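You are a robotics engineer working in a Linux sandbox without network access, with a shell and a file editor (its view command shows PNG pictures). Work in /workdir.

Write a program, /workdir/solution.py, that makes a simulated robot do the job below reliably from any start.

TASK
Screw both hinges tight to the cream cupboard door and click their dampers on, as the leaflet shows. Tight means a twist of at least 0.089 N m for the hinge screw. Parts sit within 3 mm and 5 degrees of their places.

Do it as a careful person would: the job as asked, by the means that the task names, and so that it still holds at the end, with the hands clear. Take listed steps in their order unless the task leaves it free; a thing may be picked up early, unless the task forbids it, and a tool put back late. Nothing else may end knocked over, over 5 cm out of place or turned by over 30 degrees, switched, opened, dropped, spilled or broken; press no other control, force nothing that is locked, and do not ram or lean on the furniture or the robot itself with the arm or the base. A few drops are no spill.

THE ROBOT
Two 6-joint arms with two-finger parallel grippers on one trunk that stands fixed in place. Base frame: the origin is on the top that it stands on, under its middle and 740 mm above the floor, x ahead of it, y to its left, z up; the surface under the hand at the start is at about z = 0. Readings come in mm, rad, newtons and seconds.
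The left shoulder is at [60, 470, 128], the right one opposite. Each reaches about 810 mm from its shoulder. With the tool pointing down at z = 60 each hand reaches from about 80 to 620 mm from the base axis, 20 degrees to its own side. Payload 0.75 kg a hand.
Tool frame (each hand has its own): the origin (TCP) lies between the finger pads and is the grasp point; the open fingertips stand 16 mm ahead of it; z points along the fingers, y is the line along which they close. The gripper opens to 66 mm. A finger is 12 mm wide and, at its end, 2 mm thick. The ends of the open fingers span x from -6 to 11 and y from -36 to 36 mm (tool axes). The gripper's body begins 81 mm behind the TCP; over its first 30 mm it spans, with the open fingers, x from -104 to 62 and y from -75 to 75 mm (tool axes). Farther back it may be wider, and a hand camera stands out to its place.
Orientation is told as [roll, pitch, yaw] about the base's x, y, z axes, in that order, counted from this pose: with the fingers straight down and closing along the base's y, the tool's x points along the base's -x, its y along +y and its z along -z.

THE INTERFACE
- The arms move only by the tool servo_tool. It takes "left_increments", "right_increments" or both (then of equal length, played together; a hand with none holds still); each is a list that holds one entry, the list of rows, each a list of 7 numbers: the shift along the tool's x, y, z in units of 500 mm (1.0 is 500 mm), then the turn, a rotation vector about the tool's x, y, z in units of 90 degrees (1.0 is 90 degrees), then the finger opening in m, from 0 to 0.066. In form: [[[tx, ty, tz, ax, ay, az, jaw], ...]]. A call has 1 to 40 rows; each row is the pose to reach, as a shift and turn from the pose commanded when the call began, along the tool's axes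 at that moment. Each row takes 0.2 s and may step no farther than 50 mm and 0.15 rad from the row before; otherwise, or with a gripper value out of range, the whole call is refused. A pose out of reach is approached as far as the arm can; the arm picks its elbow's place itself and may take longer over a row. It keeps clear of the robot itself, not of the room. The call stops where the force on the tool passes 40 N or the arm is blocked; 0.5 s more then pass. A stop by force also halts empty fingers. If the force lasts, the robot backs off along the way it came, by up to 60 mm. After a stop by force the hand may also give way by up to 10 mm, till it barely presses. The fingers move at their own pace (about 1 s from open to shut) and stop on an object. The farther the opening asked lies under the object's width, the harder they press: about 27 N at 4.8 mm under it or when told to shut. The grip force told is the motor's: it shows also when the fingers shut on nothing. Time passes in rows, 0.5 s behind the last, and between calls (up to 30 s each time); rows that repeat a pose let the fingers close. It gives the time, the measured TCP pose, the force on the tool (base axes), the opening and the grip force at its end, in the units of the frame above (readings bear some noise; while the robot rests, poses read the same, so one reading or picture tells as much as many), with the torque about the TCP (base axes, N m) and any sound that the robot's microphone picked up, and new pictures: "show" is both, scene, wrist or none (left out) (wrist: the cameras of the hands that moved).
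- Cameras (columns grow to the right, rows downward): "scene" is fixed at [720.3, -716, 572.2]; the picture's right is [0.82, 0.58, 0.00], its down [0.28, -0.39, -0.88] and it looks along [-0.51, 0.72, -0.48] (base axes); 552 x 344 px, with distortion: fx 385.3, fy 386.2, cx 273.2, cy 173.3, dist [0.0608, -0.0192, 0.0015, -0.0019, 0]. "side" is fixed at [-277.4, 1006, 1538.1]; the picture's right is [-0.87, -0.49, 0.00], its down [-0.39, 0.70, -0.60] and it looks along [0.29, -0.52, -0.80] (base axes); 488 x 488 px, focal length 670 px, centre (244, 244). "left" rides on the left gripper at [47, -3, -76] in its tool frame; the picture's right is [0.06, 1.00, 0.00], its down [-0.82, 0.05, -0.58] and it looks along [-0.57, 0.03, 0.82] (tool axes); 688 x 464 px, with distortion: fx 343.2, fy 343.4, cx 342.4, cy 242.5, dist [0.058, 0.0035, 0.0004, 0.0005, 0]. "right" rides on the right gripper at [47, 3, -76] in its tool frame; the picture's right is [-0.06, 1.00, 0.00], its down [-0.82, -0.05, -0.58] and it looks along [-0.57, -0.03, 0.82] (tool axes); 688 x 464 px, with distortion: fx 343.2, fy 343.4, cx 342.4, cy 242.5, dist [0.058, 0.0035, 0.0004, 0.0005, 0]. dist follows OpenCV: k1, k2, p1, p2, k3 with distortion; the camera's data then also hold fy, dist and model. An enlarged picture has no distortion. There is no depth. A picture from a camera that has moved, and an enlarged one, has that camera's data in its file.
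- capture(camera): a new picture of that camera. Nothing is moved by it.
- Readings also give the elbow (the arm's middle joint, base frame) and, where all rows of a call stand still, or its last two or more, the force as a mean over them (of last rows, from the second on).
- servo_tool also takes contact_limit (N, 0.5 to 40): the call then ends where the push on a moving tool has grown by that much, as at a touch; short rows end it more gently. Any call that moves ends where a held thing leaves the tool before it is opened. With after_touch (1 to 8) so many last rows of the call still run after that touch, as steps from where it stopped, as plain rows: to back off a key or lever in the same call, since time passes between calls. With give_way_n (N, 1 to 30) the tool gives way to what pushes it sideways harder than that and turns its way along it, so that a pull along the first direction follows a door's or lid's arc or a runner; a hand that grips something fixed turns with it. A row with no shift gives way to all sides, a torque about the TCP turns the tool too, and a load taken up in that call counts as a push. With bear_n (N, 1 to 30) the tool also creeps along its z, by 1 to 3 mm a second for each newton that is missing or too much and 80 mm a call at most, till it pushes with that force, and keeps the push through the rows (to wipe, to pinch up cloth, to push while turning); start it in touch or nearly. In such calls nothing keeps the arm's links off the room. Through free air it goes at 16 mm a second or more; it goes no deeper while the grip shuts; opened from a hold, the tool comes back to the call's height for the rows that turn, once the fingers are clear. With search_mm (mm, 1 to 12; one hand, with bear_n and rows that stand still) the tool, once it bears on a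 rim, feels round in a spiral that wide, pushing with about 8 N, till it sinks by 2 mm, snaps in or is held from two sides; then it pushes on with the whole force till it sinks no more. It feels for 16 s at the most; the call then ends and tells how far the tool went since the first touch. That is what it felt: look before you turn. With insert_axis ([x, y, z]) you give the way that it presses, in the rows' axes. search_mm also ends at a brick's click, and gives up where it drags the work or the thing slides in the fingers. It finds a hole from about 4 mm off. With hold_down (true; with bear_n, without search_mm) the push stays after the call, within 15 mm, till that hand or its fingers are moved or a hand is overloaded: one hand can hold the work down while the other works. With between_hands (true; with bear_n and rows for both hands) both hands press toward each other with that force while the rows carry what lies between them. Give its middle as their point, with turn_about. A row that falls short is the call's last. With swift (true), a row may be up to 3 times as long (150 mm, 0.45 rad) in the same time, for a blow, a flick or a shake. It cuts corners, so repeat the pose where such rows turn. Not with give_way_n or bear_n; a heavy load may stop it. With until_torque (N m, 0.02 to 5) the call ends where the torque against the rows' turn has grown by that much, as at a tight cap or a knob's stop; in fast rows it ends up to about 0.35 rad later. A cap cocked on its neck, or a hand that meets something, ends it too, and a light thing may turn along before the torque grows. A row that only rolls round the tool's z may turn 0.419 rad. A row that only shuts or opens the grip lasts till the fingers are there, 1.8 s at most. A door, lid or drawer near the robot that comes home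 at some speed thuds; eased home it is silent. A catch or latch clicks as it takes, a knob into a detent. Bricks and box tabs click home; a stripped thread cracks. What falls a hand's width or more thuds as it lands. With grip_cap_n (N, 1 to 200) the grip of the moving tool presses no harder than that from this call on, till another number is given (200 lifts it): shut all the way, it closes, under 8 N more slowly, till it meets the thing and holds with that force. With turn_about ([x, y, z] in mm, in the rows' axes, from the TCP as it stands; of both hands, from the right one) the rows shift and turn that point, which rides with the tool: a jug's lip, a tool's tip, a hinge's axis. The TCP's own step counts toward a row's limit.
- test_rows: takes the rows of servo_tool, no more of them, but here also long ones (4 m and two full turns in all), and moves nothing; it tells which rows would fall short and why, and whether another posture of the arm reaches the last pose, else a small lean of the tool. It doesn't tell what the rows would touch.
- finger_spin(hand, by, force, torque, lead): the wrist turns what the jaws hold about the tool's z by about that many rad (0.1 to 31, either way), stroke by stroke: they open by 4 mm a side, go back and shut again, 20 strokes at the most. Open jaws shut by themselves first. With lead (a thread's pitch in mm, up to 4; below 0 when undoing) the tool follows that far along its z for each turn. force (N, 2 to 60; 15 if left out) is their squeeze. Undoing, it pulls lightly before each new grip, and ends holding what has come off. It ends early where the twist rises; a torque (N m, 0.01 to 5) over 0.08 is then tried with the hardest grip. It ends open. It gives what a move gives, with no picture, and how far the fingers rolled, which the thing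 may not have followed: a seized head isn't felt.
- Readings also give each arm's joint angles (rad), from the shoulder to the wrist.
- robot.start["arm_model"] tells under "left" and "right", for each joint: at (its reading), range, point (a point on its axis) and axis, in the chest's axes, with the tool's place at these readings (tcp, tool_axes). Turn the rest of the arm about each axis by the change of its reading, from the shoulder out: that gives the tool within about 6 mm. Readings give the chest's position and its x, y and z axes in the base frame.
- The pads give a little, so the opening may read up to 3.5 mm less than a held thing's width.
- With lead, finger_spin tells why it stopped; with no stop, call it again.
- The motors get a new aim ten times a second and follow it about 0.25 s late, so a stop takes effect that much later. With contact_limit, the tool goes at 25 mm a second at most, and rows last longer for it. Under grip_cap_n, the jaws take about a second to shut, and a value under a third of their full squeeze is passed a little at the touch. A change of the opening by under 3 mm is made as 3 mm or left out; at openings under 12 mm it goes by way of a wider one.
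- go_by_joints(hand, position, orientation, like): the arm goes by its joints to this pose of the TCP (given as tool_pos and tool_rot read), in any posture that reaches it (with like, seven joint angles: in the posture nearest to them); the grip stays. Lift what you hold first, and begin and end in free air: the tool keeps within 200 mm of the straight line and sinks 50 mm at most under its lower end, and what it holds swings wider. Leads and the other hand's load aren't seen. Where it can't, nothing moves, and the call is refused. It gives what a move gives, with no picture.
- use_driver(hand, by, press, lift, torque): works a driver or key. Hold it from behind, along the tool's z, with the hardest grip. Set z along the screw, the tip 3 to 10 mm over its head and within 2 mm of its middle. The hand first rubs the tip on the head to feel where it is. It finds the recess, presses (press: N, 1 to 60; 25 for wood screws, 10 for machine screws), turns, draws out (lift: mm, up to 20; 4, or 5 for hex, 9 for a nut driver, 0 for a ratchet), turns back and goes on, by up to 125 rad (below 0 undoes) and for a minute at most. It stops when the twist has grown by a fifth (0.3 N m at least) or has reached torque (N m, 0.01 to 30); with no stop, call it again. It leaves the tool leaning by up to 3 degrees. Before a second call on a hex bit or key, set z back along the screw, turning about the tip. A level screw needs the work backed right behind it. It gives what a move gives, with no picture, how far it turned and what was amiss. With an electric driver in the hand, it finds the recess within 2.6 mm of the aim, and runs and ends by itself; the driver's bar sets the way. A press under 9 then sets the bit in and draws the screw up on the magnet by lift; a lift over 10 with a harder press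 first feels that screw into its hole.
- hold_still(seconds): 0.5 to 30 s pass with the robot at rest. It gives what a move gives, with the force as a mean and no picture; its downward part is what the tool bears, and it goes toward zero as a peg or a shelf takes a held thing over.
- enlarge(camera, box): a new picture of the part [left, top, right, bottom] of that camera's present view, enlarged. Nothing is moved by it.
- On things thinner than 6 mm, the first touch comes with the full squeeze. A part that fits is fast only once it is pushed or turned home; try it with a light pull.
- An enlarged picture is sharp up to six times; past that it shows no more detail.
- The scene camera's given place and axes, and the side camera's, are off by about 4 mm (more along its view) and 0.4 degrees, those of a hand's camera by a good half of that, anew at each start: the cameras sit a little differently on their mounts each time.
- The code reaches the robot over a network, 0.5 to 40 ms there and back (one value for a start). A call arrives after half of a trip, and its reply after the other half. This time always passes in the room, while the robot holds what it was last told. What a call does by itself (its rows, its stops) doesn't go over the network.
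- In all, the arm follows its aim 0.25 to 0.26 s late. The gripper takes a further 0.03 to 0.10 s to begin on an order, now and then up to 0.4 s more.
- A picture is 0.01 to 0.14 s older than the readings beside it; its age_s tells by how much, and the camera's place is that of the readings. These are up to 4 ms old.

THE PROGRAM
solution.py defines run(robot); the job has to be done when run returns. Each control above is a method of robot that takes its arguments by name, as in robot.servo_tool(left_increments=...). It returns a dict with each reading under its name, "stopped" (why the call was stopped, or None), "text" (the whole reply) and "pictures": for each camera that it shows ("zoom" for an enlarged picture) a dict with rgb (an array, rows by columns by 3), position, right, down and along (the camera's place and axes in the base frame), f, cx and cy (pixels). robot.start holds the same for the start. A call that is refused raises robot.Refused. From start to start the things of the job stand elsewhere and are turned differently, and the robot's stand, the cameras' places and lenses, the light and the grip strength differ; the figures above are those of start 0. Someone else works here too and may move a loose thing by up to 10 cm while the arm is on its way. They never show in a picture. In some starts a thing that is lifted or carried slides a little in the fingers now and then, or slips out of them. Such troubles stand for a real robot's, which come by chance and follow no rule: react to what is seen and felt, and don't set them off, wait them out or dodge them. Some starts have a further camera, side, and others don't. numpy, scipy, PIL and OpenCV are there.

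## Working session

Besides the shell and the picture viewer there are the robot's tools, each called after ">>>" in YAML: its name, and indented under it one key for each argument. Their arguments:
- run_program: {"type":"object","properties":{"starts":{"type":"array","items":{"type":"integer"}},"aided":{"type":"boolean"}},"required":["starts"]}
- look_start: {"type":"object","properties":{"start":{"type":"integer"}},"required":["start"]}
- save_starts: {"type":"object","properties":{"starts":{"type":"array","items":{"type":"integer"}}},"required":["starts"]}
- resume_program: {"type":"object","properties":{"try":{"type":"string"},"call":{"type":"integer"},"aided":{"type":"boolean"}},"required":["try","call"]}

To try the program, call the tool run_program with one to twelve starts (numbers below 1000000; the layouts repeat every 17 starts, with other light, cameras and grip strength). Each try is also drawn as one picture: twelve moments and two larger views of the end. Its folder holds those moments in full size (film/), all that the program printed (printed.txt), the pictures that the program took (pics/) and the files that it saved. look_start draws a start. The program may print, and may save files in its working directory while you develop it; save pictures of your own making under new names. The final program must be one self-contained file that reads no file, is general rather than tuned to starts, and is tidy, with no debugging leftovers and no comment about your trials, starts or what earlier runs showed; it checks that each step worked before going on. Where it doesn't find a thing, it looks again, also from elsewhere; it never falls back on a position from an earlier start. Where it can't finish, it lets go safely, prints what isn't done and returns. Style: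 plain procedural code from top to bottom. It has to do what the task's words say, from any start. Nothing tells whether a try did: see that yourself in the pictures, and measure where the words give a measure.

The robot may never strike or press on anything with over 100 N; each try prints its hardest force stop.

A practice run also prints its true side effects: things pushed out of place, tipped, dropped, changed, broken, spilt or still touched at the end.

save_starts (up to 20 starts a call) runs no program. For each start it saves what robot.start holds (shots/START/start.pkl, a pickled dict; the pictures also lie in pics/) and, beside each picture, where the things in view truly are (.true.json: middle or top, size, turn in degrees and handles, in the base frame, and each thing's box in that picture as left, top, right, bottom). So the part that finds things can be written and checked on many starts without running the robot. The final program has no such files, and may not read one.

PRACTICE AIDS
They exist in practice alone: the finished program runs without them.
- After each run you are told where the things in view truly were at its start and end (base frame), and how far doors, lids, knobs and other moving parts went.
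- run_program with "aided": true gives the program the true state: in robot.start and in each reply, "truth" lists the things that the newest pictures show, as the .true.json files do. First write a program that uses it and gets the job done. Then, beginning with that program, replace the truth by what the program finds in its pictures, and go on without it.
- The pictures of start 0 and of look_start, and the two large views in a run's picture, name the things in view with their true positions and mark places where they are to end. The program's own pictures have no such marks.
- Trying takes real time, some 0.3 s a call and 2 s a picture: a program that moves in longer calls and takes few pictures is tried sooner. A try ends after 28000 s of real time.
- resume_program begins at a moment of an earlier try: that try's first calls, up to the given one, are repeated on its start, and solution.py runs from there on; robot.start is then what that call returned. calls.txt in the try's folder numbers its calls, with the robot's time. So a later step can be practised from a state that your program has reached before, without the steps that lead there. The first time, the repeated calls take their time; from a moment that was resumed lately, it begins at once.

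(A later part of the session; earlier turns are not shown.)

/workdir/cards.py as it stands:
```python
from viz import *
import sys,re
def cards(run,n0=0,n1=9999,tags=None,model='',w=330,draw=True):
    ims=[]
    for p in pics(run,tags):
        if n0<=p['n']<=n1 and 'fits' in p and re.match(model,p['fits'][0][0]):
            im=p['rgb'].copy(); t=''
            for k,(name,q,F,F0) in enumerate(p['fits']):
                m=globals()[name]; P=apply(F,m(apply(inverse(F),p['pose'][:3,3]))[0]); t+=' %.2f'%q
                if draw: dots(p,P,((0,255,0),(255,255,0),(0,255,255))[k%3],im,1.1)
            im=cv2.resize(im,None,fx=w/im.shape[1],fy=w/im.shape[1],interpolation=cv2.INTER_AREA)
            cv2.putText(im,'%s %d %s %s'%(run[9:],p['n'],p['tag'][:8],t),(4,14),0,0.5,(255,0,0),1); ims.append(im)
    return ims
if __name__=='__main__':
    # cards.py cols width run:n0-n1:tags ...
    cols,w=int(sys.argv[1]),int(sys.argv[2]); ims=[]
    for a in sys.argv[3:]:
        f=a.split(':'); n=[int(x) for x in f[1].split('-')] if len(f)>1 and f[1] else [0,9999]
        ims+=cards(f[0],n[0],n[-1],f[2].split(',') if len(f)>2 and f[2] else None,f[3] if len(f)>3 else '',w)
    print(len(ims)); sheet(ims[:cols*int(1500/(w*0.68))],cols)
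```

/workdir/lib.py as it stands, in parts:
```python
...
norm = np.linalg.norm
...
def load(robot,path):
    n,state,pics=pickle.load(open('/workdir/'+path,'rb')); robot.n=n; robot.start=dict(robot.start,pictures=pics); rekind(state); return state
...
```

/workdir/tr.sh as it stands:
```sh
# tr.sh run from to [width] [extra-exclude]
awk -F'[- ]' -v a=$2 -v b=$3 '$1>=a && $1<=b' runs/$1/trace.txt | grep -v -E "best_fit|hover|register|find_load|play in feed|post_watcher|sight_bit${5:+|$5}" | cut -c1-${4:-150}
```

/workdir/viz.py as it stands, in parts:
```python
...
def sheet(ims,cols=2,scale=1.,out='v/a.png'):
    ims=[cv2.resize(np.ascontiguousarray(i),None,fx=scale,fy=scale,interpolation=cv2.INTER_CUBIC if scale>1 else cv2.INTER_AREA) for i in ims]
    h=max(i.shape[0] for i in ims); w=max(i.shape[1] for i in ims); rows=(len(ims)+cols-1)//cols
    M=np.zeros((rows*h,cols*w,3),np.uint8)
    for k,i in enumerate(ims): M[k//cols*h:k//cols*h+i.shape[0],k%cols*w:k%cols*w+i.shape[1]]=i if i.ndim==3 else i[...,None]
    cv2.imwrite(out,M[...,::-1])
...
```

View /workdir/v/a.png

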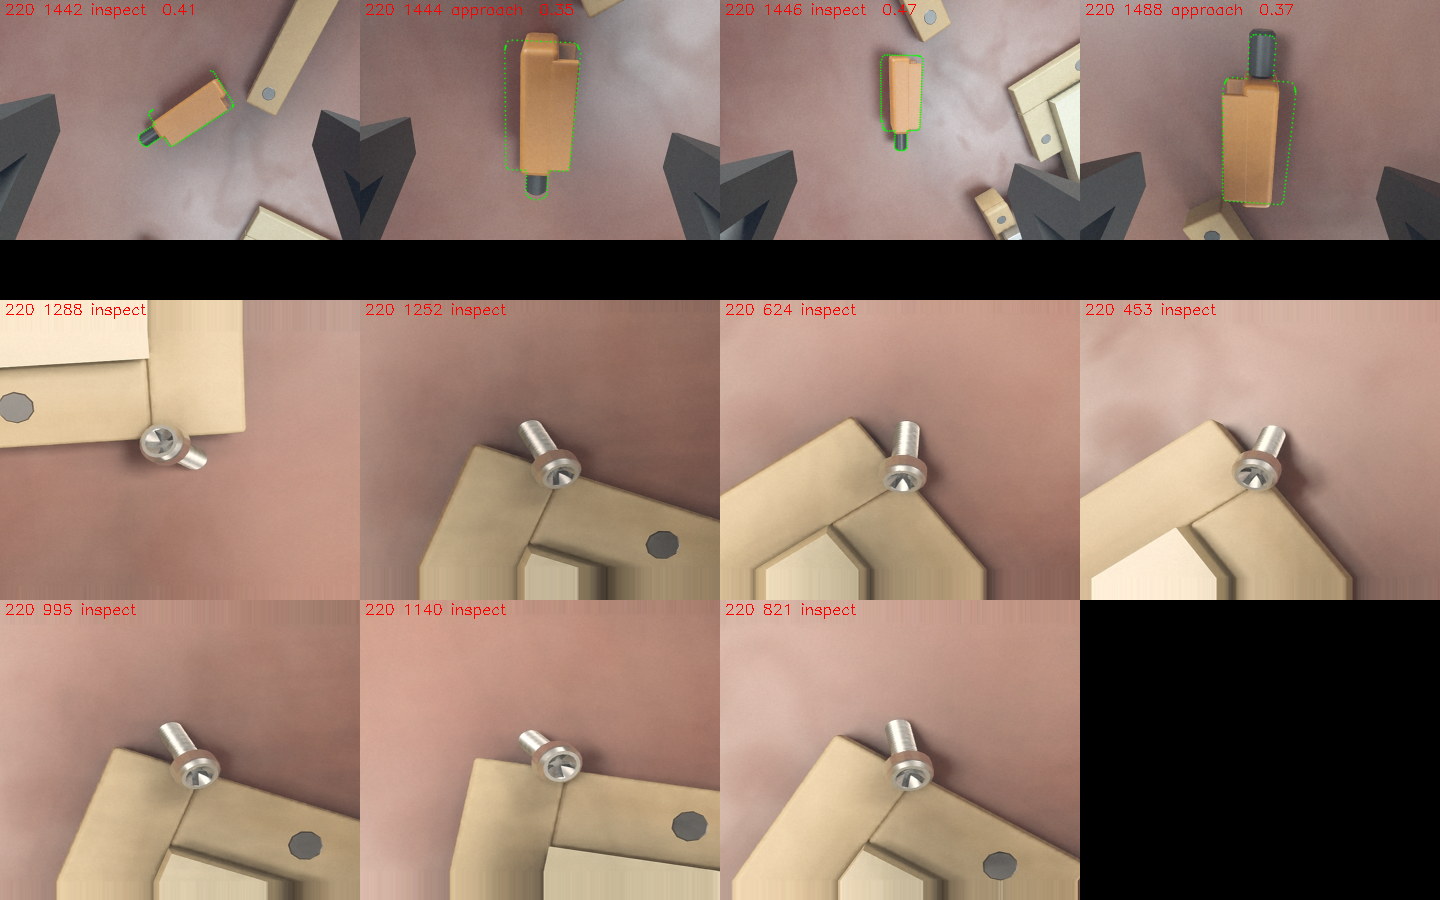

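```bash
cd /workdir && sh tr.sh 055_start220 404 424 140 'sight_screw' | head -20; cat > t.py <<'E'
from cards import *
run='055_start220'
L=pickle.load(open(f'runs/{run}/log.pkl','rb')); last={}
for n,nm,k,r in L:
    for t in r.get('truth') or []:
        if 'damper' in t['name']:
            key=t['centre'][0]>400
            if key not in last or norm(np.array(t['centre'])-last[key])>6: print(n,t['centre'],end='; '); last[key]=np.array(t['centre'])
sheet(cards(run,405,422,w=360)[:8],4)
E
python3 t.py
```

```text
408-408 hint screw [ 75. 261.   0.]
410-410 relay_way 9.16 l <[ 15.  318.    4.4] z[0.91 0.38 0.16]>
410-410 choose_way l None
419   play in pick nose [ 72.78 267.03  12.81] tips [ 76.04 248.21  12.3 ] F (-3.80 2.80 19.70) 
412-424 pick l screw False [ 71.83 254.73   4.76] w 65.90
1 [505.0, 218.0, 9.0]; 1 [127.0, 76.0, 9.0]; 417 [511.0, 214.0, 9.0]; 420 [517.0, 213.0, 13.0]; 536 [522.0, 209.0, 8.0]; 543 [529.0, 206.0, 8.0]; 1001 [536.0, 204.0, 9.0]; 1004 [542.0, 204.0, 13.0]; 1006 [548.0, 202.0, 15.0]; 1007 [558.0, 194.0, 13.0]; 1030 [559.0, 200.0, 13.0]; 1032 [559.0, 200.0, 40.0]; 1034 [488.0, 298.0, 29.0]; 1036 [490.0, 298.0, 13.0]; 1057 [490.0, 309.0, 12.0]; 1059 [490.0, 308.0, 39.0]; 1061 [377.0, 84.0, 72.0]; 1061 [128.0, 80.0, 9.0]; 1062 [348.0, 57.0, 48.0]; 1062 [128.0, 80.0, 9.0]; 1063 [348.0, 57.0, 48.0]; 1063 [128.0, 80.0, 9.0]; 1064 [214.0, 185.0, 53.0]; 1064 [128.0, 80.0, 9.0]; 1065 [214.0, 185.0, 53.0]; 1065 [128.0, 80.0, 9.0]; 1066 [214.0, 185.0, 27.0]; 1066 [128.0, 80.0, 9.0]; 1067 [214.0, 185.0, 27.0]; 1067 [128.0, 80.0, 9.0]; 1068 [225.0, 201.0, 12.0]; 1068 [128.0, 80.0, 9.0]; 1069 [225.0, 201.0, 12.0]; 1069 [128.0, 80.0, 9.0]; 1070 [225.0, 201.0, 12.0]; 1070 [128.0, 80.0, 9.0]; 1071 [225.0, 201.0, 12.0]; 1071 [128.0, 80.0, 9.0]; 1072 [225.0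, 201.0, 12.0]; 1072 [128.0, 80.0, 9.0]; 1073 [225.0, 201.0, 12.0]; 1073 [128.0, 80.0, 9.0]; 1074 [225.0, 201.0, 12.0]; 1074 [128.0, 80.0, 9.0]; 1075 [225.0, 201.0, 12.0]; 1075 [128.0, 80.0, 9.0]; 1076 [225.0, 201.0, 12.0]; 1076 [128.0, 80.0, 9.0]; 1077 [225.0, 201.0, 12.0]; 1077 [128.0, 80.0, 9.0]; 1078 [225.0, 201.0, 12.0]; 1078 [128.0, 80.0, 9.0]; 1079 [225.0, 201.0, 12.0]; 1079 [128.0, 80.0, 9.0]; 1080 [225.0, 201.0, 12.0]; 1080 [128.0, 80.0, 9.0]; 1081 [225.0, 201.0, 12.0]; 1081 [128.0, 80.0, 9.0]; 1082 [225.0, 201.0, 12.0]; 1082 [128.0, 80.0, 9.0]; 1083 [225.0, 201.0, 12.0]; 1083 [128.0, 80.0, 9.0]; 1084 [225.0, 201.0, 12.0]; 1084 [128.0, 80.0, 9.0]; 1085 [225.0, 201.0, 12.0]; 1085 [128.0, 80.0, 9.0]; 1086 [225.0, 201.0, 12.0]; 1086 [128.0, 80.0, 9.0]; 1087 [225.0, 201.0, 12.0]; 1087 [128.0, 80.0, 9.0]; 1088 [225.0, 201.0, 12.0]; 1088 [128.0, 80.0, 9.0]; 1089 [225.0, 201.0, 12.0]; 1089 [128.0, 80.0, 9.0]; 1090 [225.0, 201.0, 12.0]; 1090 [128.0, 80.0, 9.0]; 1091 [225.0, 201.0, 12.0]; 1091 [128.0, 80.0, 9.0]; 1092 [225.0, 201.0, 12.0]; 1092 [128.0, 80.0, 9.0]; 1093 [225.0, 201.0, 12.0]; 1093 [128.0, 80.0, 9.0]; 1094 [225.0, 201.0, 12.0]; 1094 [128.0, 80.0, 9.0]; 1095 [225.0, 201.0, 12.0]; 1095 [128.0, 80.0, 9.0]; 1096 [225.0, 201.0, 12.0]; 1096 [128.0, 80.0, 9.0]; 1097 [225.0, 201.0, 12.0]; 1097 [128.0, 80.0, 9.0]; 1098 [225.0, 201.0, 12.0]; 1098 [128.0, 80.0, 9.0]; 1099 [225.0, 201.0, 12.0]; 1099 [128.0, 80.0, 9.0]; 1100 [225.0, 201.0, 12.0]; 1100 [128.0, 80.0, 9.0]; 1101 [225.0, 201.0, 12.0]; 1101 [128.0, 80.0, 9.0]; 1102 [225.0, 201.0, 12.0]; 1102 [128.0, 80.0, 9.0]; 1103 [225.0, 201.0, 12.0]; 1103 [128.0, 80.0, 9.0]; 1104 [225.0, 201.0, 12.0]; 1104 [128.0, 80.0, 9.0]; 1105 [225.0, 201.0, 12.0]; 1105 [128.0, 80.0, 9.0]; 1106 [225.0, 201.0, 12.0]; 1106 [128.0, 80.0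, 9.0]; 1107 [225.0, 201.0, 12.0]; 1107 [128.0, 80.0, 9.0]; 1108 [225.0, 201.0, 12.0]; 1108 [128.0, 80.0, 9.0]; 1109 [225.0, 201.0, 12.0]; 1109 [128.0, 80.0, 9.0]; 1110 [225.0, 201.0, 12.0]; 1110 [128.0, 80.0, 9.0]; 1111 [225.0, 201.0, 12.0]; 1111 [128.0, 80.0, 9.0]; 1112 [225.0, 201.0, 12.0]; 1112 [128.0, 80.0, 9.0]; 1113 [225.0, 201.0, 12.0]; 1113 [128.0, 80.0, 9.0]; 1114 [225.0, 201.0, 12.0]; 1114 [128.0, 80.0, 9.0]; 1115 [225.0, 201.0, 12.0]; 1115 [128.0, 80.0, 9.0]; 1116 [225.0, 201.0, 12.0]; 1116 [128.0, 80.0, 9.0]; 1117 [225.0, 201.0, 12.0]; 1117 [128.0, 80.0, 9.0]; 1118 [225.0, 201.0, 12.0]; 1118 [128.0, 80.0, 9.0]; 1119 [225.0, 201.0, 12.0]; 1119 [128.0, 80.0, 9.0]; 1120 [225.0, 201.0, 12.0]; 1120 [128.0, 80.0, 9.0]; 1121 [225.0, 201.0, 12.0]; 1121 [128.0, 80.0, 9.0]; 1122 [225.0, 201.0, 12.0]; 1122 [128.0, 80.0, 9.0]; 1123 [225.0, 201.0, 12.0]; 1123 [128.0, 80.0, 9.0]; 1124 [225.0, 201.0, 12.0]; 1124 [128.0, 80.0, 9.0]; 1125 [225.0, 201.0, 12.0]; 1125 [128.0, 80.0, 9.0]; 1126 [225.0, 201.0, 12.0]; 1126 [128.0, 80.0, 9.0]; 1127 [225.0, 201.0, 12.0]; 1127 [128.0, 80.0, 9.0]; 1128 [225.0, 201.0, 12.0]; 1128 [128.0, 80.0, 9.0]; 1129 [225.0, 201.0, 12.0]; 1129 [128.0, 80.0, 9.0]; 1130 [225.0, 201.0, 12.0]; 1130 [128.0, 80.0, 9.0]; 1131 [225.0, 201.0, 12.0]; 1131 [128.0, 80.0, 9.0]; 1132 [225.0, 201.0, 12.0]; 1132 [128.0, 80.0, 9.0]; 1133 [225.0, 201.0, 12.0]; 1133 [128.0, 80.0, 9.0]; 1134 [225.0, 201.0, 12.0]; 1134 [128.0, 80.0, 9.0]; 1135 [225.0, 201.0, 12.0]; 1135 [128.0, 80.0, 9.0]; 1136 [225.0, 201.0, 12.0]; 1136 [128.0, 80.0, 9.0]; 1137 [225.0, 201.0, 12.0]; 1137 [128.0, 80.0, 9.0]; 1138 [225.0, 201.0, 12.0]; 1138 [128.0, 80.0, 9.0]; 1139 [225.0, 201.0, 12.0]; 1139 [128.0, 80.0, 9.0]; 1140 [225.0, 201.0, 12.0]; 1140 [128.0, 80.0, 9.0]; 1141 [225.0, 201.0, 12.0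]; 1141 [128.0, 80.0, 9.0]; 1142 [225.0, 201.0, 12.0]; 1142 [128.0, 80.0, 9.0]; 1143 [225.0, 201.0, 12.0]; 1143 [128.0, 80.0, 9.0]; 1144 [225.0, 201.0, 12.0]; 1144 [128.0, 80.0, 9.0]; 1145 [225.0, 201.0, 12.0]; 1145 [128.0, 80.0, 9.0]; 1146 [225.0, 201.0, 12.0]; 1146 [128.0, 80.0, 9.0]; 1147 [225.0, 201.0, 12.0]; 1147 [128.0, 80.0, 9.0]; 1148 [225.0, 201.0, 12.0]; 1148 [128.0, 80.0, 9.0]; 1149 [225.0, 201.0, 12.0]; 1149 [128.0, 80.0, 9.0]; 1150 [225.0, 201.0, 12.0]; 1150 [128.0, 80.0, 9.0]; 1151 [225.0, 201.0, 12.0]; 1151 [128.0, 80.0, 9.0]; 1152 [225.0, 201.0, 12.0]; 1152 [128.0, 80.0, 9.0]; 1153 [225.0, 201.0, 12.0]; 1153 [128.0, 80.0, 9.0]; 1154 [225.0, 201.0, 12.0]; 1154 [128.0, 80.0, 9.0]; 1155 [225.0, 201.0, 12.0]; 1155 [128.0, 80.0, 9.0]; 1156 [225.0, 201.0, 12.0]; 1156 [128.0, 80.0, 9.0]; 1157 [225.0, 201.0, 12.0]; 1157 [128.0, 80.0, 9.0]; 1158 [225.0, 201.0, 12.0]; 1158 [128.0, 80.0, 9.0]; 1159 [225.0, 201.0, 12.0]; 1159 [128.0, 80.0, 9.0]; 1160 [225.0, 201.0, 12.0]; 1160 [128.0, 80.0, 9.0]; 1161 [225.0, 201.0, 12.0]; 1161 [128.0, 80.0, 9.0]; 1162 [225.0, 201.0, 12.0]; 1162 [128.0, 80.0, 9.0]; 1163 [225.0, 201.0, 12.0]; 1163 [128.0, 80.0, 9.0]; 1164 [225.0, 201.0, 12.0]; 1164 [128.0, 80.0, 9.0]; 1165 [225.0, 201.0, 12.0]; 1165 [128.0, 80.0, 9.0]; 1166 [225.0, 201.0, 12.0]; 1166 [128.0, 80.0, 9.0]; 1167 [225.0, 201.0, 12.0]; 1167 [128.0, 80.0, 9.0]; 1168 [225.0, 201.0, 12.0]; 1168 [128.0, 80.0, 9.0]; 1169 [225.0, 201.0, 12.0]; 1169 [128.0, 80.0, 9.0]; 1170 [225.0, 201.0, 12.0]; 1170 [128.0, 80.0, 9.0]; 1171 [225.0, 201.0, 12.0]; 1171 [128.0, 80.0, 9.0]; 1172 [225.0, 201.0, 12.0]; 1172 [128.0, 80.0, 9.0]; 1173 [225.0, 201.0, 12.0]; 1173 [128.0, 80.0, 9.0]; 1174 [225.0, 201.0, 12.0]; 1174 [128.0, 80.0, 9.0]; 1175 [225.0, 201.0, 12.0]; 1175 [128.0, 80.0, 9.0]; 1176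 [225.0, 201.0, 12.0]; 1176 [128.0, 80.0, 9.0]; 1177 [225.0, 201.0, 12.0]; 1177 [128.0, 80.0, 9.0]; 1178 [225.0, 201.0, 12.0]; 1178 [128.0, 80.0, 9.0]; 1179 [225.0, 201.0, 12.0]; 1179 [128.0, 80.0, 9.0]; 1180 [225.0, 201.0, 12.0]; 1180 [128.0, 80.0, 9.0]; 1181 [225.0, 201.0, 12.0]; 1181 [128.0, 80.0, 9.0]; 1182 [225.0, 201.0, 12.0]; 1182 [128.0, 80.0, 9.0]; 1183 [225.0, 201.0, 12.0]; 1183 [128.0, 80.0, 9.0]; 1184 [225.0, 201.0, 12.0]; 1184 [128.0, 80.0, 9.0]; 1185 [225.0, 201.0, 12.0]; 1185 [128.0, 80.0, 9.0]; 1186 [225.0, 201.0, 12.0]; 1186 [128.0, 80.0, 9.0]; 1187 [225.0, 201.0, 12.0]; 1187 [128.0, 80.0, 9.0]; 1188 [225.0, 201.0, 12.0]; 1188 [128.0, 80.0, 9.0]; 1189 [225.0, 201.0, 12.0]; 1189 [128.0, 80.0, 9.0]; 1190 [225.0, 201.0, 12.0]; 1190 [128.0, 80.0, 9.0]; 1191 [225.0, 201.0, 12.0]; 1191 [128.0, 80.0, 9.0]; 1192 [225.0, 201.0, 12.0]; 1192 [128.0, 80.0, 9.0]; 1193 [225.0, 201.0, 12.0]; 1193 [128.0, 80.0, 9.0]; 1194 [225.0, 201.0, 12.0]; 1194 [128.0, 80.0, 9.0]; 1195 [225.0, 201.0, 12.0]; 1195 [128.0, 80.0, 9.0]; 1196 [225.0, 201.0, 12.0]; 1196 [128.0, 80.0, 9.0]; 1197 [225.0, 201.0, 12.0]; 1197 [128.0, 80.0, 9.0]; 1198 [225.0, 201.0, 12.0]; 1198 [128.0, 80.0, 9.0]; 1199 [225.0, 201.0, 12.0]; 1199 [128.0, 80.0, 9.0]; 1200 [225.0, 201.0, 12.0]; 1200 [128.0, 80.0, 9.0]; 1201 [225.0, 201.0, 12.0]; 1201 [128.0, 80.0, 9.0]; 1202 [225.0, 201.0, 12.0]; 1202 [128.0, 80.0, 9.0]; 1203 [225.0, 201.0, 12.0]; 1203 [128.0, 80.0, 9.0]; 1204 [225.0, 201.0, 12.0]; 1204 [128.0, 80.0, 9.0]; 1205 [225.0, 201.0, 12.0]; 1205 [128.0, 80.0, 9.0]; 1206 [225.0, 201.0, 12.0]; 1206 [128.0, 80.0, 9.0]; 1207 [225.0, 201.0, 12.0]; 1207 [128.0, 80.0, 9.0]; 1208 [225.0, 201.0, 12.0]; 1208 [128.0, 80.0, 9.0]; 1209 [225.0, 201.0, 12.0]; 1209 [128.0, 80.0, 9.0]; 1210 [225.0, 201.0, 12.0]; 1210 [128.0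, 80.0, 9.0]; 1211 [225.0, 201.0, 12.0]; 1211 [128.0, 80.0, 9.0]; 1212 [225.0, 201.0, 12.0]; 1212 [128.0, 80.0, 9.0]; 1213 [225.0, 201.0, 12.0]; 1213 [128.0, 80.0, 9.0]; 1214 [225.0, 201.0, 12.0]; 1214 [128.0, 80.0, 9.0]; 1215 [225.0, 201.0, 12.0]; 1215 [128.0, 80.0, 9.0]; 1216 [225.0, 201.0, 12.0]; 1216 [128.0, 80.0, 9.0]; 1217 [225.0, 201.0, 12.0]; 1217 [128.0, 80.0, 9.0]; 1218 [225.0, 201.0, 12.0]; 1218 [128.0, 80.0, 9.0]; 1219 [225.0, 201.0, 12.0]; 1219 [128.0, 80.0, 9.0]; 1220 [225.0, 201.0, 12.0]; 1220 [128.0, 80.0, 9.0]; 1221 [225.0, 201.0, 12.0]; 1221 [128.0, 80.0, 9.0]; 1222 [225.0, 201.0, 12.0]; 1222 [128.0, 80.0, 9.0]; 1223 [225.0, 201.0, 12.0]; 1223 [128.0, 80.0, 9.0]; 1224 [225.0, 201.0, 12.0]; 1224 [128.0, 80.0, 9.0]; 1225 [225.0, 201.0, 12.0]; 1225 [128.0, 80.0, 9.0]; 1226 [225.0, 201.0, 12.0]; 1226 [128.0, 80.0, 9.0]; 1227 [225.0, 201.0, 12.0]; 1227 [128.0, 80.0, 9.0]; 1228 [225.0, 201.0, 12.0]; 1228 [128.0, 80.0, 9.0]; 1229 [225.0, 201.0, 12.0]; 1229 [128.0, 80.0, 9.0]; 1230 [225.0, 201.0, 12.0]; 1230 [128.0, 80.0, 9.0]; 1231 [225.0, 201.0, 12.0]; 1231 [128.0, 80.0, 9.0]; 1232 [225.0, 201.0, 12.0]; 1232 [128.0, 80.0, 9.0]; 1233 [225.0, 201.0, 12.0]; 1233 [128.0, 80.0, 9.0]; 1234 [225.0, 201.0, 12.0]; 1234 [128.0, 80.0, 9.0]; 1235 [225.0, 201.0, 12.0]; 1235 [128.0, 80.0, 9.0]; 1236 [225.0, 201.0, 12.0]; 1236 [128.0, 80.0, 9.0]; 1237 [225.0, 201.0, 12.0]; 1237 [128.0, 80.0, 9.0]; 1238 [225.0, 201.0, 12.0]; 1238 [128.0, 80.0, 9.0]; 1239 [225.0, 201.0, 12.0]; 1239 [128.0, 80.0, 9.0]; 1240 [225.0, 201.0, 12.0]; 1240 [128.0, 80.0, 9.0]; 1241 [225.0, 201.0, 12.0]; 1241 [128.0, 80.0, 9.0]; 1242 [225.0, 201.0, 12.0]; 1242 [128.0, 80.0, 9.0]; 1243 [225.0, 201.0, 12.0]; 1243 [128.0, 80.0, 9.0]; 1244 [225.0, 201.0, 12.0]; 1244 [128.0, 80.0, 9.0]; 1245 [225.0, 201.0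, 12.0]; 1245 [128.0, 80.0, 9.0]; 1246 [225.0, 201.0, 12.0]; 1246 [128.0, 80.0, 9.0]; 1247 [225.0, 201.0, 12.0]; 1247 [128.0, 80.0, 9.0]; 1248 [225.0, 201.0, 12.0]; 1248 [128.0, 80.0, 9.0]; 1249 [225.0, 201.0, 12.0]; 1249 [128.0, 80.0, 9.0]; 1250 [225.0, 201.0, 12.0]; 1250 [128.0, 80.0, 9.0]; 1251 [225.0, 201.0, 12.0]; 1251 [128.0, 80.0, 9.0]; 1252 [225.0, 201.0, 12.0]; 1252 [128.0, 80.0, 9.0]; 1253 [225.0, 201.0, 12.0]; 1253 [128.0, 80.0, 9.0]; 1254 [225.0, 201.0, 12.0]; 1254 [128.0, 80.0, 9.0]; 1255 [225.0, 201.0, 12.0]; 1255 [128.0, 80.0, 9.0]; 1256 [225.0, 201.0, 12.0]; 1256 [128.0, 80.0, 9.0]; 1257 [225.0, 201.0, 12.0]; 1257 [128.0, 80.0, 9.0]; 1258 [225.0, 201.0, 12.0]; 1258 [128.0, 80.0, 9.0]; 1259 [225.0, 201.0, 12.0]; 1259 [128.0, 80.0, 9.0]; 1260 [225.0, 201.0, 12.0]; 1260 [128.0, 80.0, 9.0]; 1261 [225.0, 201.0, 12.0]; 1261 [128.0, 80.0, 9.0]; 1262 [225.0, 201.0, 12.0]; 1262 [128.0, 80.0, 9.0]; 1263 [225.0, 201.0, 12.0]; 1263 [128.0, 80.0, 9.0]; 1264 [225.0, 201.0, 12.0]; 1264 [128.0, 80.0, 9.0]; 1265 [225.0, 201.0, 12.0]; 1265 [128.0, 80.0, 9.0]; 1266 [225.0, 201.0, 12.0]; 1266 [128.0, 80.0, 9.0]; 1267 [225.0, 201.0, 12.0]; 1267 [128.0, 80.0, 9.0]; 1268 [225.0, 201.0, 12.0]; 1268 [128.0, 80.0, 9.0]; 1269 [225.0, 201.0, 12.0]; 1269 [128.0, 80.0, 9.0]; 1270 [225.0, 201.0, 12.0]; 1270 [128.0, 80.0, 9.0]; 1271 [225.0, 201.0, 12.0]; 1271 [128.0, 80.0, 9.0]; 1272 [225.0, 201.0, 12.0]; 1272 [128.0, 80.0, 9.0]; 1273 [225.0, 201.0, 12.0]; 1273 [128.0, 80.0, 9.0]; 1274 [225.0, 201.0, 12.0]; 1274 [128.0, 80.0, 9.0]; 1275 [225.0, 201.0, 12.0]; 1275 [128.0, 80.0, 9.0]; 1276 [225.0, 201.0, 12.0]; 1276 [128.0, 80.0, 9.0]; 1277 [225.0, 201.0, 12.0]; 1277 [128.0, 80.0, 9.0]; 1278 [225.0, 201.0, 12.0]; 1278 [128.0, 80.0, 9.0]; 1279 [225.0, 201.0, 12.0]; 1279 [128.0, 80.0, 9.0];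 1280 [225.0, 201.0, 12.0]; 1280 [128.0, 80.0, 9.0]; 1281 [225.0, 201.0, 12.0]; 1281 [128.0, 80.0, 9.0]; 1282 [225.0, 201.0, 12.0]; 1282 [128.0, 80.0, 9.0]; 1283 [225.0, 201.0, 12.0]; 1283 [128.0, 80.0, 9.0]; 1284 [225.0, 201.0, 12.0]; 1284 [128.0, 80.0, 9.0]; 1285 [225.0, 201.0, 12.0]; 1285 [128.0, 80.0, 9.0]; 1286 [225.0, 201.0, 12.0]; 1286 [128.0, 80.0, 9.0]; 1287 [225.0, 201.0, 12.0]; 1287 [128.0, 80.0, 9.0]; 1288 [225.0, 201.0, 12.0]; 1288 [128.0, 80.0, 9.0]; 1289 [225.0, 201.0, 12.0]; 1289 [128.0, 80.0, 9.0]; 1290 [225.0, 201.0, 12.0]; 1290 [128.0, 80.0, 9.0]; 1291 [225.0, 201.0, 12.0]; 1291 [128.0, 80.0, 9.0]; 1292 [225.0, 201.0, 12.0]; 1292 [128.0, 80.0, 9.0]; 1293 [225.0, 201.0, 12.0]; 1293 [128.0, 80.0, 9.0]; 1294 [225.0, 201.0, 12.0]; 1294 [128.0, 80.0, 9.0]; 1295 [225.0, 201.0, 12.0]; 1295 [128.0, 80.0, 9.0]; 1296 [225.0, 201.0, 12.0]; 1296 [128.0, 80.0, 9.0]; 1297 [225.0, 201.0, 12.0]; 1297 [128.0, 80.0, 9.0]; 1298 [225.0, 201.0, 12.0]; 1298 [128.0, 80.0, 9.0]; 1299 [225.0, 201.0, 12.0]; 1299 [128.0, 80.0, 9.0]; 1300 [225.0, 201.0, 12.0]; 1300 [128.0, 80.0, 9.0]; 1301 [225.0, 201.0, 12.0]; 1301 [128.0, 80.0, 9.0]; 1302 [225.0, 201.0, 12.0]; 1302 [128.0, 80.0, 9.0]; 1303 [225.0, 201.0, 12.0]; 1303 [128.0, 80.0, 9.0]; 1304 [225.0, 201.0, 12.0]; 1304 [128.0, 80.0, 9.0]; 1305 [225.0, 201.0, 12.0]; 1305 [128.0, 80.0, 9.0]; 1306 [225.0, 201.0, 12.0]; 1306 [128.0, 80.0, 9.0]; 1307 [225.0, 201.0, 12.0]; 1307 [128.0, 80.0, 9.0]; 1308 [225.0, 201.0, 12.0]; 1308 [128.0, 80.0, 9.0]; 1309 [225.0, 201.0, 12.0]; 1309 [128.0, 80.0, 9.0]; 1310 [225.0, 201.0, 12.0]; 1310 [128.0, 80.0, 9.0]; 1311 [225.0, 201.0, 12.0]; 1311 [128.0, 80.0, 9.0]; 1312 [225.0, 201.0, 12.0]; 1312 [128.0, 80.0, 9.0]; 1313 [225.0, 201.0, 12.0]; 1313 [128.0, 80.0, 9.0]; 1314 [225.0, 201.0, 12.0]; 1314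 [128.0, 80.0, 9.0]; 1315 [225.0, 201.0, 12.0]; 1315 [128.0, 80.0, 9.0]; 1316 [225.0, 201.0, 12.0]; 1316 [128.0, 80.0, 9.0]; 1317 [225.0, 201.0, 12.0]; 1317 [128.0, 80.0, 9.0]; 1318 [225.0, 201.0, 12.0]; 1318 [128.0, 80.0, 9.0]; 1319 [225.0, 201.0, 12.0]; 1319 [128.0, 80.0, 9.0]; 1320 [225.0, 201.0, 12.0]; 1320 [128.0, 80.0, 9.0]; 1321 [225.0, 201.0, 12.0]; 1321 [128.0, 80.0, 9.0]; 1322 [225.0, 201.0, 12.0]; 1322 [128.0, 80.0, 9.0]; 1323 [225.0, 201.0, 12.0]; 1323 [128.0, 80.0, 9.0]; 1324 [225.0, 201.0, 12.0]; 1324 [128.0, 80.0, 9.0]; 1325 [225.0, 201.0, 12.0]; 1325 [128.0, 80.0, 9.0]; 1326 [225.0, 201.0, 12.0]; 1326 [128.0, 80.0, 9.0]; 1327 [225.0, 201.0, 12.0]; 1327 [128.0, 80.0, 9.0]; 1328 [225.0, 201.0, 12.0]; 1328 [128.0, 80.0, 9.0]; 1329 [225.0, 201.0, 12.0]; 1329 [128.0, 80.0, 9.0]; 1330 [225.0, 201.0, 12.0]; 1330 [128.0, 80.0, 9.0]; 1331 [225.0, 201.0, 12.0]; 1331 [128.0, 80.0, 9.0]; 1332 [225.0, 201.0, 12.0]; 1332 [128.0, 80.0, 9.0]; 1333 [225.0, 201.0, 12.0]; 1333 [128.0, 80.0, 9.0]; 1334 [225.0, 201.0, 12.0]; 1334 [128.0, 80.0, 9.0]; 1335 [225.0, 201.0, 12.0]; 1335 [128.0, 80.0, 9.0]; 1336 [225.0, 201.0, 12.0]; 1336 [128.0, 80.0, 9.0]; 1337 [225.0, 201.0, 12.0]; 1337 [128.0, 80.0, 9.0]; 1338 [225.0, 201.0, 12.0]; 1338 [128.0, 80.0, 9.0]; 1339 [225.0, 201.0, 12.0]; 1339 [128.0, 80.0, 9.0]; 1340 [225.0, 201.0, 12.0]; 1340 [128.0, 80.0, 9.0]; 1341 [225.0, 201.0, 12.0]; 1341 [128.0, 80.0, 9.0]; 1342 [225.0, 201.0, 12.0]; 1342 [128.0, 80.0, 9.0]; 1343 [225.0, 201.0, 12.0]; 1343 [128.0, 80.0, 9.0]; 1344 [225.0, 201.0, 12.0]; 1344 [128.0, 80.0, 9.0]; 1345 [225.0, 201.0, 12.0]; 1345 [128.0, 80.0, 9.0]; 1346 [225.0, 201.0, 12.0]; 1346 [128.0, 80.0, 9.0]; 1347 [225.0, 201.0, 12.0]; 1347 [128.0, 80.0, 9.0]; 1348 [225.0, 201.0, 12.0]; 1348 [128.0, 80.0, 9.0]; 1349 [225.0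, 201.0, 12.0]; 1349 [128.0, 80.0, 9.0]; 1350 [225.0, 201.0, 12.0]; 1350 [128.0, 80.0, 9.0]; 1351 [225.0, 201.0, 12.0]; 1351 [128.0, 80.0, 9.0]; 1352 [225.0, 201.0, 12.0]; 1352 [128.0, 80.0, 9.0]; 1353 [225.0, 201.0, 12.0]; 1353 [128.0, 80.0, 9.0]; 1354 [225.0, 201.0, 12.0]; 1354 [128.0, 80.0, 9.0]; 1355 [225.0, 201.0, 12.0]; 1355 [128.0, 80.0, 9.0]; 1356 [225.0, 201.0, 12.0]; 1356 [128.0, 80.0, 9.0]; 1357 [225.0, 201.0, 12.0]; 1357 [128.0, 80.0, 9.0]; 1358 [225.0, 201.0, 12.0]; 1358 [128.0, 80.0, 9.0]; 1359 [225.0, 201.0, 12.0]; 1359 [128.0, 80.0, 9.0]; 1360 [225.0, 201.0, 12.0]; 1360 [128.0, 80.0, 9.0]; 1361 [225.0, 201.0, 12.0]; 1361 [128.0, 80.0, 9.0]; 1362 [225.0, 201.0, 12.0]; 1362 [128.0, 80.0, 9.0]; 1363 [225.0, 201.0, 12.0]; 1363 [128.0, 80.0, 9.0]; 1364 [225.0, 201.0, 12.0]; 1364 [128.0, 80.0, 9.0]; 1365 [225.0, 201.0, 12.0]; 1365 [128.0, 80.0, 9.0]; 1366 [225.0, 201.0, 12.0]; 1366 [128.0, 80.0, 9.0]; 1367 [225.0, 201.0, 12.0]; 1367 [128.0, 80.0, 9.0]; 1368 [225.0, 201.0, 12.0]; 1368 [128.0, 80.0, 9.0]; 1369 [225.0, 201.0, 12.0]; 1369 [128.0, 80.0, 9.0]; 1370 [225.0, 201.0, 12.0]; 1370 [128.0, 80.0, 9.0]; 1371 [225.0, 201.0, 12.0]; 1371 [128.0, 80.0, 9.0]; 1372 [225.0, 201.0, 12.0]; 1372 [128.0, 80.0, 9.0]; 1373 [225.0, 201.0, 12.0]; 1373 [128.0, 80.0, 9.0]; 1374 [225.0, 201.0, 12.0]; 1374 [128.0, 80.0, 9.0]; 1375 [225.0, 201.0, 12.0]; 1375 [128.0, 80.0, 9.0]; 1376 [225.0, 201.0, 12.0]; 1376 [128.0, 80.0, 9.0]; 1377 [225.0, 201.0, 12.0]; 1377 [128.0, 80.0, 9.0]; 1378 [225.0, 201.0, 12.0]; 1378 [128.0, 80.0, 9.0]; 1379 [225.0, 201.0, 12.0]; 1379 [128.0, 80.0, 9.0]; 1380 [225.0, 201.0, 12.0]; 1380 [128.0, 80.0, 9.0]; 1381 [225.0, 201.0, 12.0]; 1381 [128.0, 80.0, 9.0]; 1382 [225.0, 201.0, 12.0]; 1382 [128.0, 80.0, 9.0]; 1383 [225.0, 201.0, 12.0]; 1383 [128.0, 80.0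, 9.0]; 1384 [225.0, 201.0, 12.0]; 1384 [128.0, 80.0, 9.0]; 1385 [225.0, 201.0, 12.0]; 1385 [128.0, 80.0, 9.0]; 1386 [225.0, 201.0, 12.0]; 1386 [128.0, 80.0, 9.0]; 1387 [225.0, 201.0, 12.0]; 1387 [128.0, 80.0, 9.0]; 1388 [225.0, 201.0, 12.0]; 1388 [128.0, 80.0, 9.0]; 1389 [225.0, 201.0, 12.0]; 1389 [128.0, 80.0, 9.0]; 1390 [225.0, 201.0, 12.0]; 1390 [128.0, 80.0, 9.0]; 1391 [225.0, 201.0, 12.0]; 1391 [128.0, 80.0, 9.0]; 1392 [225.0, 201.0, 12.0]; 1392 [128.0, 80.0, 9.0]; 1393 [225.0, 201.0, 12.0]; 1393 [128.0, 80.0, 9.0]; 1394 [225.0, 201.0, 12.0]; 1394 [128.0, 80.0, 9.0]; 1395 [225.0, 201.0, 12.0]; 1395 [128.0, 80.0, 9.0]; 1396 [225.0, 201.0, 12.0]; 1396 [128.0, 80.0, 9.0]; 1397 [225.0, 201.0, 12.0]; 1397 [128.0, 80.0, 9.0]; 1398 [225.0, 201.0, 12.0]; 1398 [128.0, 80.0, 9.0]; 1399 [225.0, 201.0, 12.0]; 1399 [128.0, 80.0, 9.0]; 1400 [225.0, 201.0, 12.0]; 1400 [128.0, 80.0, 9.0]; 1401 [225.0, 201.0, 12.0]; 1401 [128.0, 80.0, 9.0]; 1402 [225.0, 201.0, 12.0]; 1402 [128.0, 80.0, 9.0]; 1403 [225.0, 201.0, 12.0]; 1403 [128.0, 80.0, 9.0]; 1404 [225.0, 201.0, 12.0]; 1404 [128.0, 80.0, 9.0]; 1405 [225.0, 201.0, 12.0]; 1405 [128.0, 80.0, 9.0]; 1406 [225.0, 201.0, 12.0]; 1406 [128.0, 80.0, 9.0]; 1407 [225.0, 201.0, 12.0]; 1407 [128.0, 80.0, 9.0]; 1408 [225.0, 201.0, 12.0]; 1408 [128.0, 80.0, 9.0]; 1409 [225.0, 201.0, 12.0]; 1409 [128.0, 80.0, 9.0]; 1410 [225.0, 201.0, 12.0]; 1410 [128.0, 80.0, 9.0]; 1411 [225.0, 201.0, 12.0]; 1411 [128.0, 80.0, 9.0]; 1412 [225.0, 201.0, 12.0]; 1412 [128.0, 80.0, 9.0]; 1413 [225.0, 201.0, 12.0]; 1413 [128.0, 80.0, 9.0]; 1414 [225.0, 201.0, 12.0]; 1414 [128.0, 80.0, 9.0]; 1415 [225.0, 201.0, 12.0]; 1415 [128.0, 80.0, 9.0]; 1416 [225.0, 201.0, 12.0]; 1416 [128.0, 80.0, 9.0]; 1417 [225.0, 201.0, 12.0]; 1417 [128.0, 80.0, 9.0]; 1418 [225.0, 201.0, 12.0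]; 1418 [128.0, 80.0, 9.0]; 1419 [225.0, 201.0, 12.0]; 1419 [128.0, 80.0, 9.0]; 1420 [225.0, 201.0, 12.0]; 1420 [128.0, 80.0, 9.0]; 1421 [225.0, 201.0, 12.0]; 1421 [127.0, 79.0, 37.0]; 1422 [225.0, 201.0, 12.0]; 1422 [127.0, 79.0, 37.0]; 1423 [225.0, 201.0, 12.0]; 1423 [127.0, 80.0, 37.0]; 1424 [225.0, 201.0, 12.0]; 1424 [271.0, -69.0, 68.0]; 1425 [225.0, 201.0, 12.0]; 1425 [288.0, -120.0, 67.0]; 1426 [225.0, 201.0, 12.0]; 1426 [288.0, -120.0, 67.0]; 1427 [225.0, 201.0, 12.0]; 1427 [287.0, -121.0, 51.0]; 1428 [225.0, 201.0, 12.0]; 1428 [287.0, -120.0, 50.0]; 1429 [225.0, 201.0, 12.0]; 1429 [286.0, -120.0, 51.0]; 1430 [225.0, 201.0, 12.0]; 1430 [286.0, -120.0, 51.0]; 1431 [225.0, 201.0, 12.0]; 1431 [286.0, -120.0, 41.0]; 1432 [225.0, 201.0, 12.0]; 1432 [286.0, -120.0, 41.0]; 1433 [225.0, 201.0, 12.0]; 1433 [286.0, -120.0, 41.0]; 1434 [225.0, 201.0, 12.0]; 1434 [286.0, -121.0, 40.0]; 1435 [225.0, 201.0, 12.0]; 1435 [286.0, -121.0, 40.0]; 1436 [225.0, 201.0, 12.0]; 1436 [286.0, -121.0, 40.0]; 1437 [225.0, 201.0, 12.0]; 1437 [286.0, -121.0, 40.0]; 1438 [225.0, 201.0, 12.0]; 1438 [286.0, -121.0, 40.0]; 1439 [225.0, 201.0, 12.0]; 1439 [286.0, -121.0, 40.0]; 1440 [225.0, 201.0, 12.0]; 1440 [286.0, -121.0, 40.0]; 1441 [225.0, 201.0, 12.0]; 1441 [286.0, -121.0, 40.0]; 1442 [225.0, 201.0, 12.0]; 1442 [286.0, -121.0, 40.0]; 1443 [225.0, 201.0, 12.0]; 1443 [286.0, -121.0, 40.0]; 1444 [225.0, 201.0, 12.0]; 1444 [286.0, -121.0, 40.0]; 1445 [225.0, 201.0, 12.0]; 1445 [286.0, -121.0, 40.0]; 1446 [225.0, 201.0, 12.0]; 1446 [286.0, -121.0, 40.0]; 1447 [225.0, 201.0, 12.0]; 1447 [286.0, -121.0, 40.0]; 1448 [225.0, 201.0, 12.0]; 1448 [286.0, -121.0, 40.0]; 1449 [225.0, 201.0, 12.0]; 1449 [286.0, -121.0, 40.0]; 1450 [225.0, 201.0, 12.0]; 1450 [286.0, -121.0, 40.0]; 1451 [225.0, 201.0, 12.0];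 1451 [286.0, -121.0, 40.0]; 1452 [225.0, 201.0, 12.0]; 1452 [286.0, -121.0, 40.0]; 1453 [225.0, 201.0, 12.0]; 1453 [286.0, -121.0, 40.0]; 1454 [225.0, 201.0, 12.0]; 1454 [286.0, -121.0, 40.0]; 1455 [225.0, 201.0, 12.0]; 1455 [286.0, -121.0, 40.0]; 1456 [225.0, 201.0, 12.0]; 1456 [286.0, -121.0, 40.0]; 1457 [225.0, 201.0, 12.0]; 1457 [286.0, -121.0, 40.0]; 1458 [225.0, 201.0, 12.0]; 1458 [286.0, -121.0, 40.0]; 1459 [225.0, 201.0, 12.0]; 1459 [286.0, -121.0, 40.0]; 1460 [225.0, 201.0, 12.0]; 1460 [286.0, -121.0, 40.0]; 1461 [225.0, 201.0, 12.0]; 1461 [286.0, -121.0, 40.0]; 1462 [225.0, 201.0, 12.0]; 1462 [286.0, -121.0, 40.0]; 1463 [225.0, 201.0, 12.0]; 1463 [286.0, -121.0, 40.0]; 1464 [225.0, 201.0, 12.0]; 1464 [286.0, -121.0, 40.0]; 1465 [225.0, 201.0, 12.0]; 1465 [286.0, -121.0, 40.0]; 1466 [225.0, 201.0, 12.0]; 1466 [286.0, -121.0, 40.0]; 1467 [225.0, 201.0, 12.0]; 1467 [286.0, -121.0, 40.0]; 1468 [225.0, 201.0, 12.0]; 1468 [286.0, -121.0, 40.0]; 1469 [225.0, 201.0, 12.0]; 1469 [286.0, -121.0, 40.0]; 1470 [225.0, 201.0, 12.0]; 1470 [286.0, -121.0, 40.0]; 1471 [225.0, 201.0, 12.0]; 1471 [286.0, -121.0, 40.0]; 1472 [225.0, 201.0, 12.0]; 1472 [286.0, -121.0, 40.0]; 1473 [225.0, 201.0, 12.0]; 1473 [286.0, -121.0, 40.0]; 1474 [225.0, 201.0, 12.0]; 1474 [286.0, -121.0, 40.0]; 1475 [225.0, 201.0, 12.0]; 1475 [286.0, -121.0, 40.0]; 1476 [225.0, 201.0, 12.0]; 1476 [286.0, -121.0, 40.0]; 1477 [225.0, 201.0, 12.0]; 1477 [286.0, -121.0, 40.0]; 1478 [225.0, 201.0, 12.0]; 1478 [286.0, -121.0, 40.0]; 1479 [225.0, 201.0, 12.0]; 1479 [286.0, -121.0, 40.0]; 1480 [225.0, 201.0, 12.0]; 1480 [286.0, -121.0, 40.0]; 1481 [225.0, 201.0, 12.0]; 1481 [286.0, -121.0, 40.0]; 1482 [225.0, 201.0, 12.0]; 1482 [286.0, -121.0, 40.0]; 1483 [225.0, 201.0, 12.0]; 1483 [286.0, -121.0, 40.0]; 1484 [225.0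, 201.0, 12.0]; 1484 [286.0, -121.0, 40.0]; 1485 [225.0, 201.0, 12.0]; 1485 [286.0, -121.0, 40.0]; 1486 [225.0, 201.0, 12.0]; 1486 [286.0, -121.0, 40.0]; 1487 [225.0, 201.0, 12.0]; 1487 [286.0, -121.0, 40.0]; 1488 [225.0, 201.0, 12.0]; 1488 [286.0, -121.0, 40.0]; 1489 [225.0, 201.0, 12.0]; 1489 [286.0, -121.0, 40.0]; 1490 [225.0, 201.0, 12.0]; 1490 [286.0, -121.0, 40.0]; 1491 [223.0, 202.0, 12.0]; 1491 [286.0, -121.0, 40.0]; 1492 [223.0, 202.0, 12.0]; 1492 [286.0, -121.0, 40.0]; 1493 [223.0, 202.0, 12.0]; 1493 [286.0, -121.0, 40.0]; 1494 [223.0, 202.0, 12.0]; 1494 [286.0, -121.0, 40.0]; 1495 [223.0, 202.0, 12.0]; 1495 [286.0, -121.0, 40.0]; 1496 [223.0, 202.0, 12.0]; 1496 [286.0, -121.0, 40.0]; 1497 [223.0, 202.0, 12.0]; 1497 [286.0, -121.0, 40.0]; 1498 [223.0, 202.0, 12.0]; 1498 [286.0, -121.0, 40.0]; 1499 [223.0, 202.0, 12.0]; 1499 [286.0, -121.0, 40.0]; 1500 [223.0, 202.0, 12.0]; 1500 [286.0, -121.0, 40.0]; 1501 [223.0, 202.0, 12.0]; 1501 [286.0, -121.0, 40.0]; 1502 [223.0, 202.0, 12.0]; 1502 [286.0, -121.0, 40.0]; 1503 [223.0, 202.0, 12.0]; 1503 [286.0, -121.0, 40.0]; 1504 [223.0, 202.0, 12.0]; 1504 [286.0, -121.0, 40.0]; 1505 [223.0, 202.0, 12.0]; 1505 [286.0, -121.0, 40.0]; 1506 [223.0, 202.0, 12.0]; 1506 [286.0, -121.0, 40.0]; 1507 [223.0, 202.0, 12.0]; 1507 [286.0, -121.0, 40.0]; 1508 [223.0, 202.0, 12.0]; 1508 [286.0, -121.0, 40.0]; 1509 [223.0, 202.0, 12.0]; 1509 [286.0, -121.0, 40.0]; 1510 [223.0, 202.0, 12.0]; 1510 [286.0, -121.0, 40.0]; 1511 [223.0, 202.0, 12.0]; 1511 [286.0, -121.0, 40.0]; 1512 [223.0, 202.0, 12.0]; 1512 [286.0, -121.0, 40.0]; 1513 [223.0, 202.0, 12.0]; 1513 [286.0, -121.0, 40.0]; 1514 [223.0, 202.0, 12.0]; 1514 [286.0, -121.0, 40.0]; 1515 [223.0, 202.0, 12.0]; 1515 [286.0, -121.0, 40.0]; 1516 [223.0, 202.0, 12.0]; 1516 [286.0, -121.0, 40.0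]; 1517 [223.0, 202.0, 12.0]; 1517 [286.0, -121.0, 40.0]; 1518 [223.0, 202.0, 12.0]; 1518 [286.0, -121.0, 40.0]; 1519 [223.0, 202.0, 12.0]; 1519 [286.0, -121.0, 40.0]; 1520 [223.0, 202.0, 12.0]; 1520 [286.0, -121.0, 40.0]; 1521 [223.0, 202.0, 12.0]; 1521 [286.0, -121.0, 40.0]; 1522 [223.0, 202.0, 12.0]; 1522 [286.0, -121.0, 40.0]; 1523 [223.0, 202.0, 12.0]; 1523 [286.0, -121.0, 40.0]; 1524 [223.0, 202.0, 12.0]; 1524 [286.0, -121.0, 40.0]; 1525 [223.0, 202.0, 12.0]; 1525 [286.0, -121.0, 40.0]; 1526 [223.0, 202.0, 12.0]; 1526 [286.0, -121.0, 40.0]; 1527 [223.0, 202.0, 12.0]; 1527 [286.0, -121.0, 40.0]; 1528 [223.0, 202.0, 12.0]; 1528 [286.0, -121.0, 40.0]; 1529 [223.0, 202.0, 12.0]; 1529 [286.0, -121.0, 40.0]; 1530 [223.0, 202.0, 12.0]; 1530 [286.0, -121.0, 40.0]; 1531 [221.0, 203.0, 12.0]; 1531 [286.0, -121.0, 40.0]; 1532 [221.0, 203.0, 12.0]; 1532 [286.0, -121.0, 40.0]; 1533 [221.0, 203.0, 12.0]; 1533 [286.0, -121.0, 40.0]; 1534 [221.0, 203.0, 12.0]; 1534 [286.0, -121.0, 40.0]; 1535 [221.0, 203.0, 12.0]; 1535 [286.0, -121.0, 40.0]; 1536 [221.0, 203.0, 12.0]; 1536 [286.0, -121.0, 40.0]; 1537 [221.0, 203.0, 12.0]; 1537 [286.0, -121.0, 40.0]; 1538 [221.0, 203.0, 12.0]; 1538 [286.0, -121.0, 40.0]; 1539 [221.0, 203.0, 12.0]; 1539 [286.0, -121.0, 40.0]; 1540 [221.0, 203.0, 12.0]; 1540 [286.0, -121.0, 40.0]; 1541 [221.0, 203.0, 12.0]; 1541 [286.0, -121.0, 40.0]; 1542 [221.0, 203.0, 12.0]; 1542 [286.0, -121.0, 40.0]; 1543 [221.0, 203.0, 12.0]; 1543 [286.0, -121.0, 40.0]; 1544 [221.0, 203.0, 12.0]; 1544 [286.0, -121.0, 40.0]; 1545 [221.0, 203.0, 12.0]; 1545 [286.0, -121.0, 40.0]; 1546 [221.0, 203.0, 12.0]; 1546 [286.0, -121.0, 40.0]; 1547 [221.0, 203.0, 12.0]; 1547 [286.0, -121.0, 40.0]; 1548 [221.0, 203.0, 12.0]; 1548 [286.0, -121.0, 40.0]; 1549 [221.0, 203.0, 12.0]; 1549 [286.0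, -121.0, 40.0]; 1550 [221.0, 203.0, 12.0]; 1550 [286.0, -121.0, 40.0]; 1551 [221.0, 203.0, 12.0]; 1551 [286.0, -121.0, 40.0]; 1552 [221.0, 203.0, 12.0]; 1552 [286.0, -121.0, 40.0]; 1553 [221.0, 203.0, 12.0]; 1553 [286.0, -121.0, 40.0]; 1554 [221.0, 203.0, 12.0]; 1554 [286.0, -121.0, 40.0]; 1555 [221.0, 203.0, 12.0]; 1555 [286.0, -121.0, 40.0]; 1556 [221.0, 203.0, 12.0]; 1556 [286.0, -121.0, 40.0]; 1557 [221.0, 203.0, 12.0]; 1557 [286.0, -121.0, 40.0]; 1558 [221.0, 203.0, 12.0]; 1558 [286.0, -121.0, 40.0]; 1559 [221.0, 203.0, 12.0]; 1559 [286.0, -121.0, 40.0]; 1560 [221.0, 203.0, 12.0]; 1560 [286.0, -121.0, 40.0]; 1561 [221.0, 203.0, 12.0]; 1561 [286.0, -121.0, 40.0]; 1562 [221.0, 203.0, 12.0]; 1562 [286.0, -121.0, 40.0]; 1563 [221.0, 203.0, 12.0]; 1563 [286.0, -121.0, 40.0]; 
```

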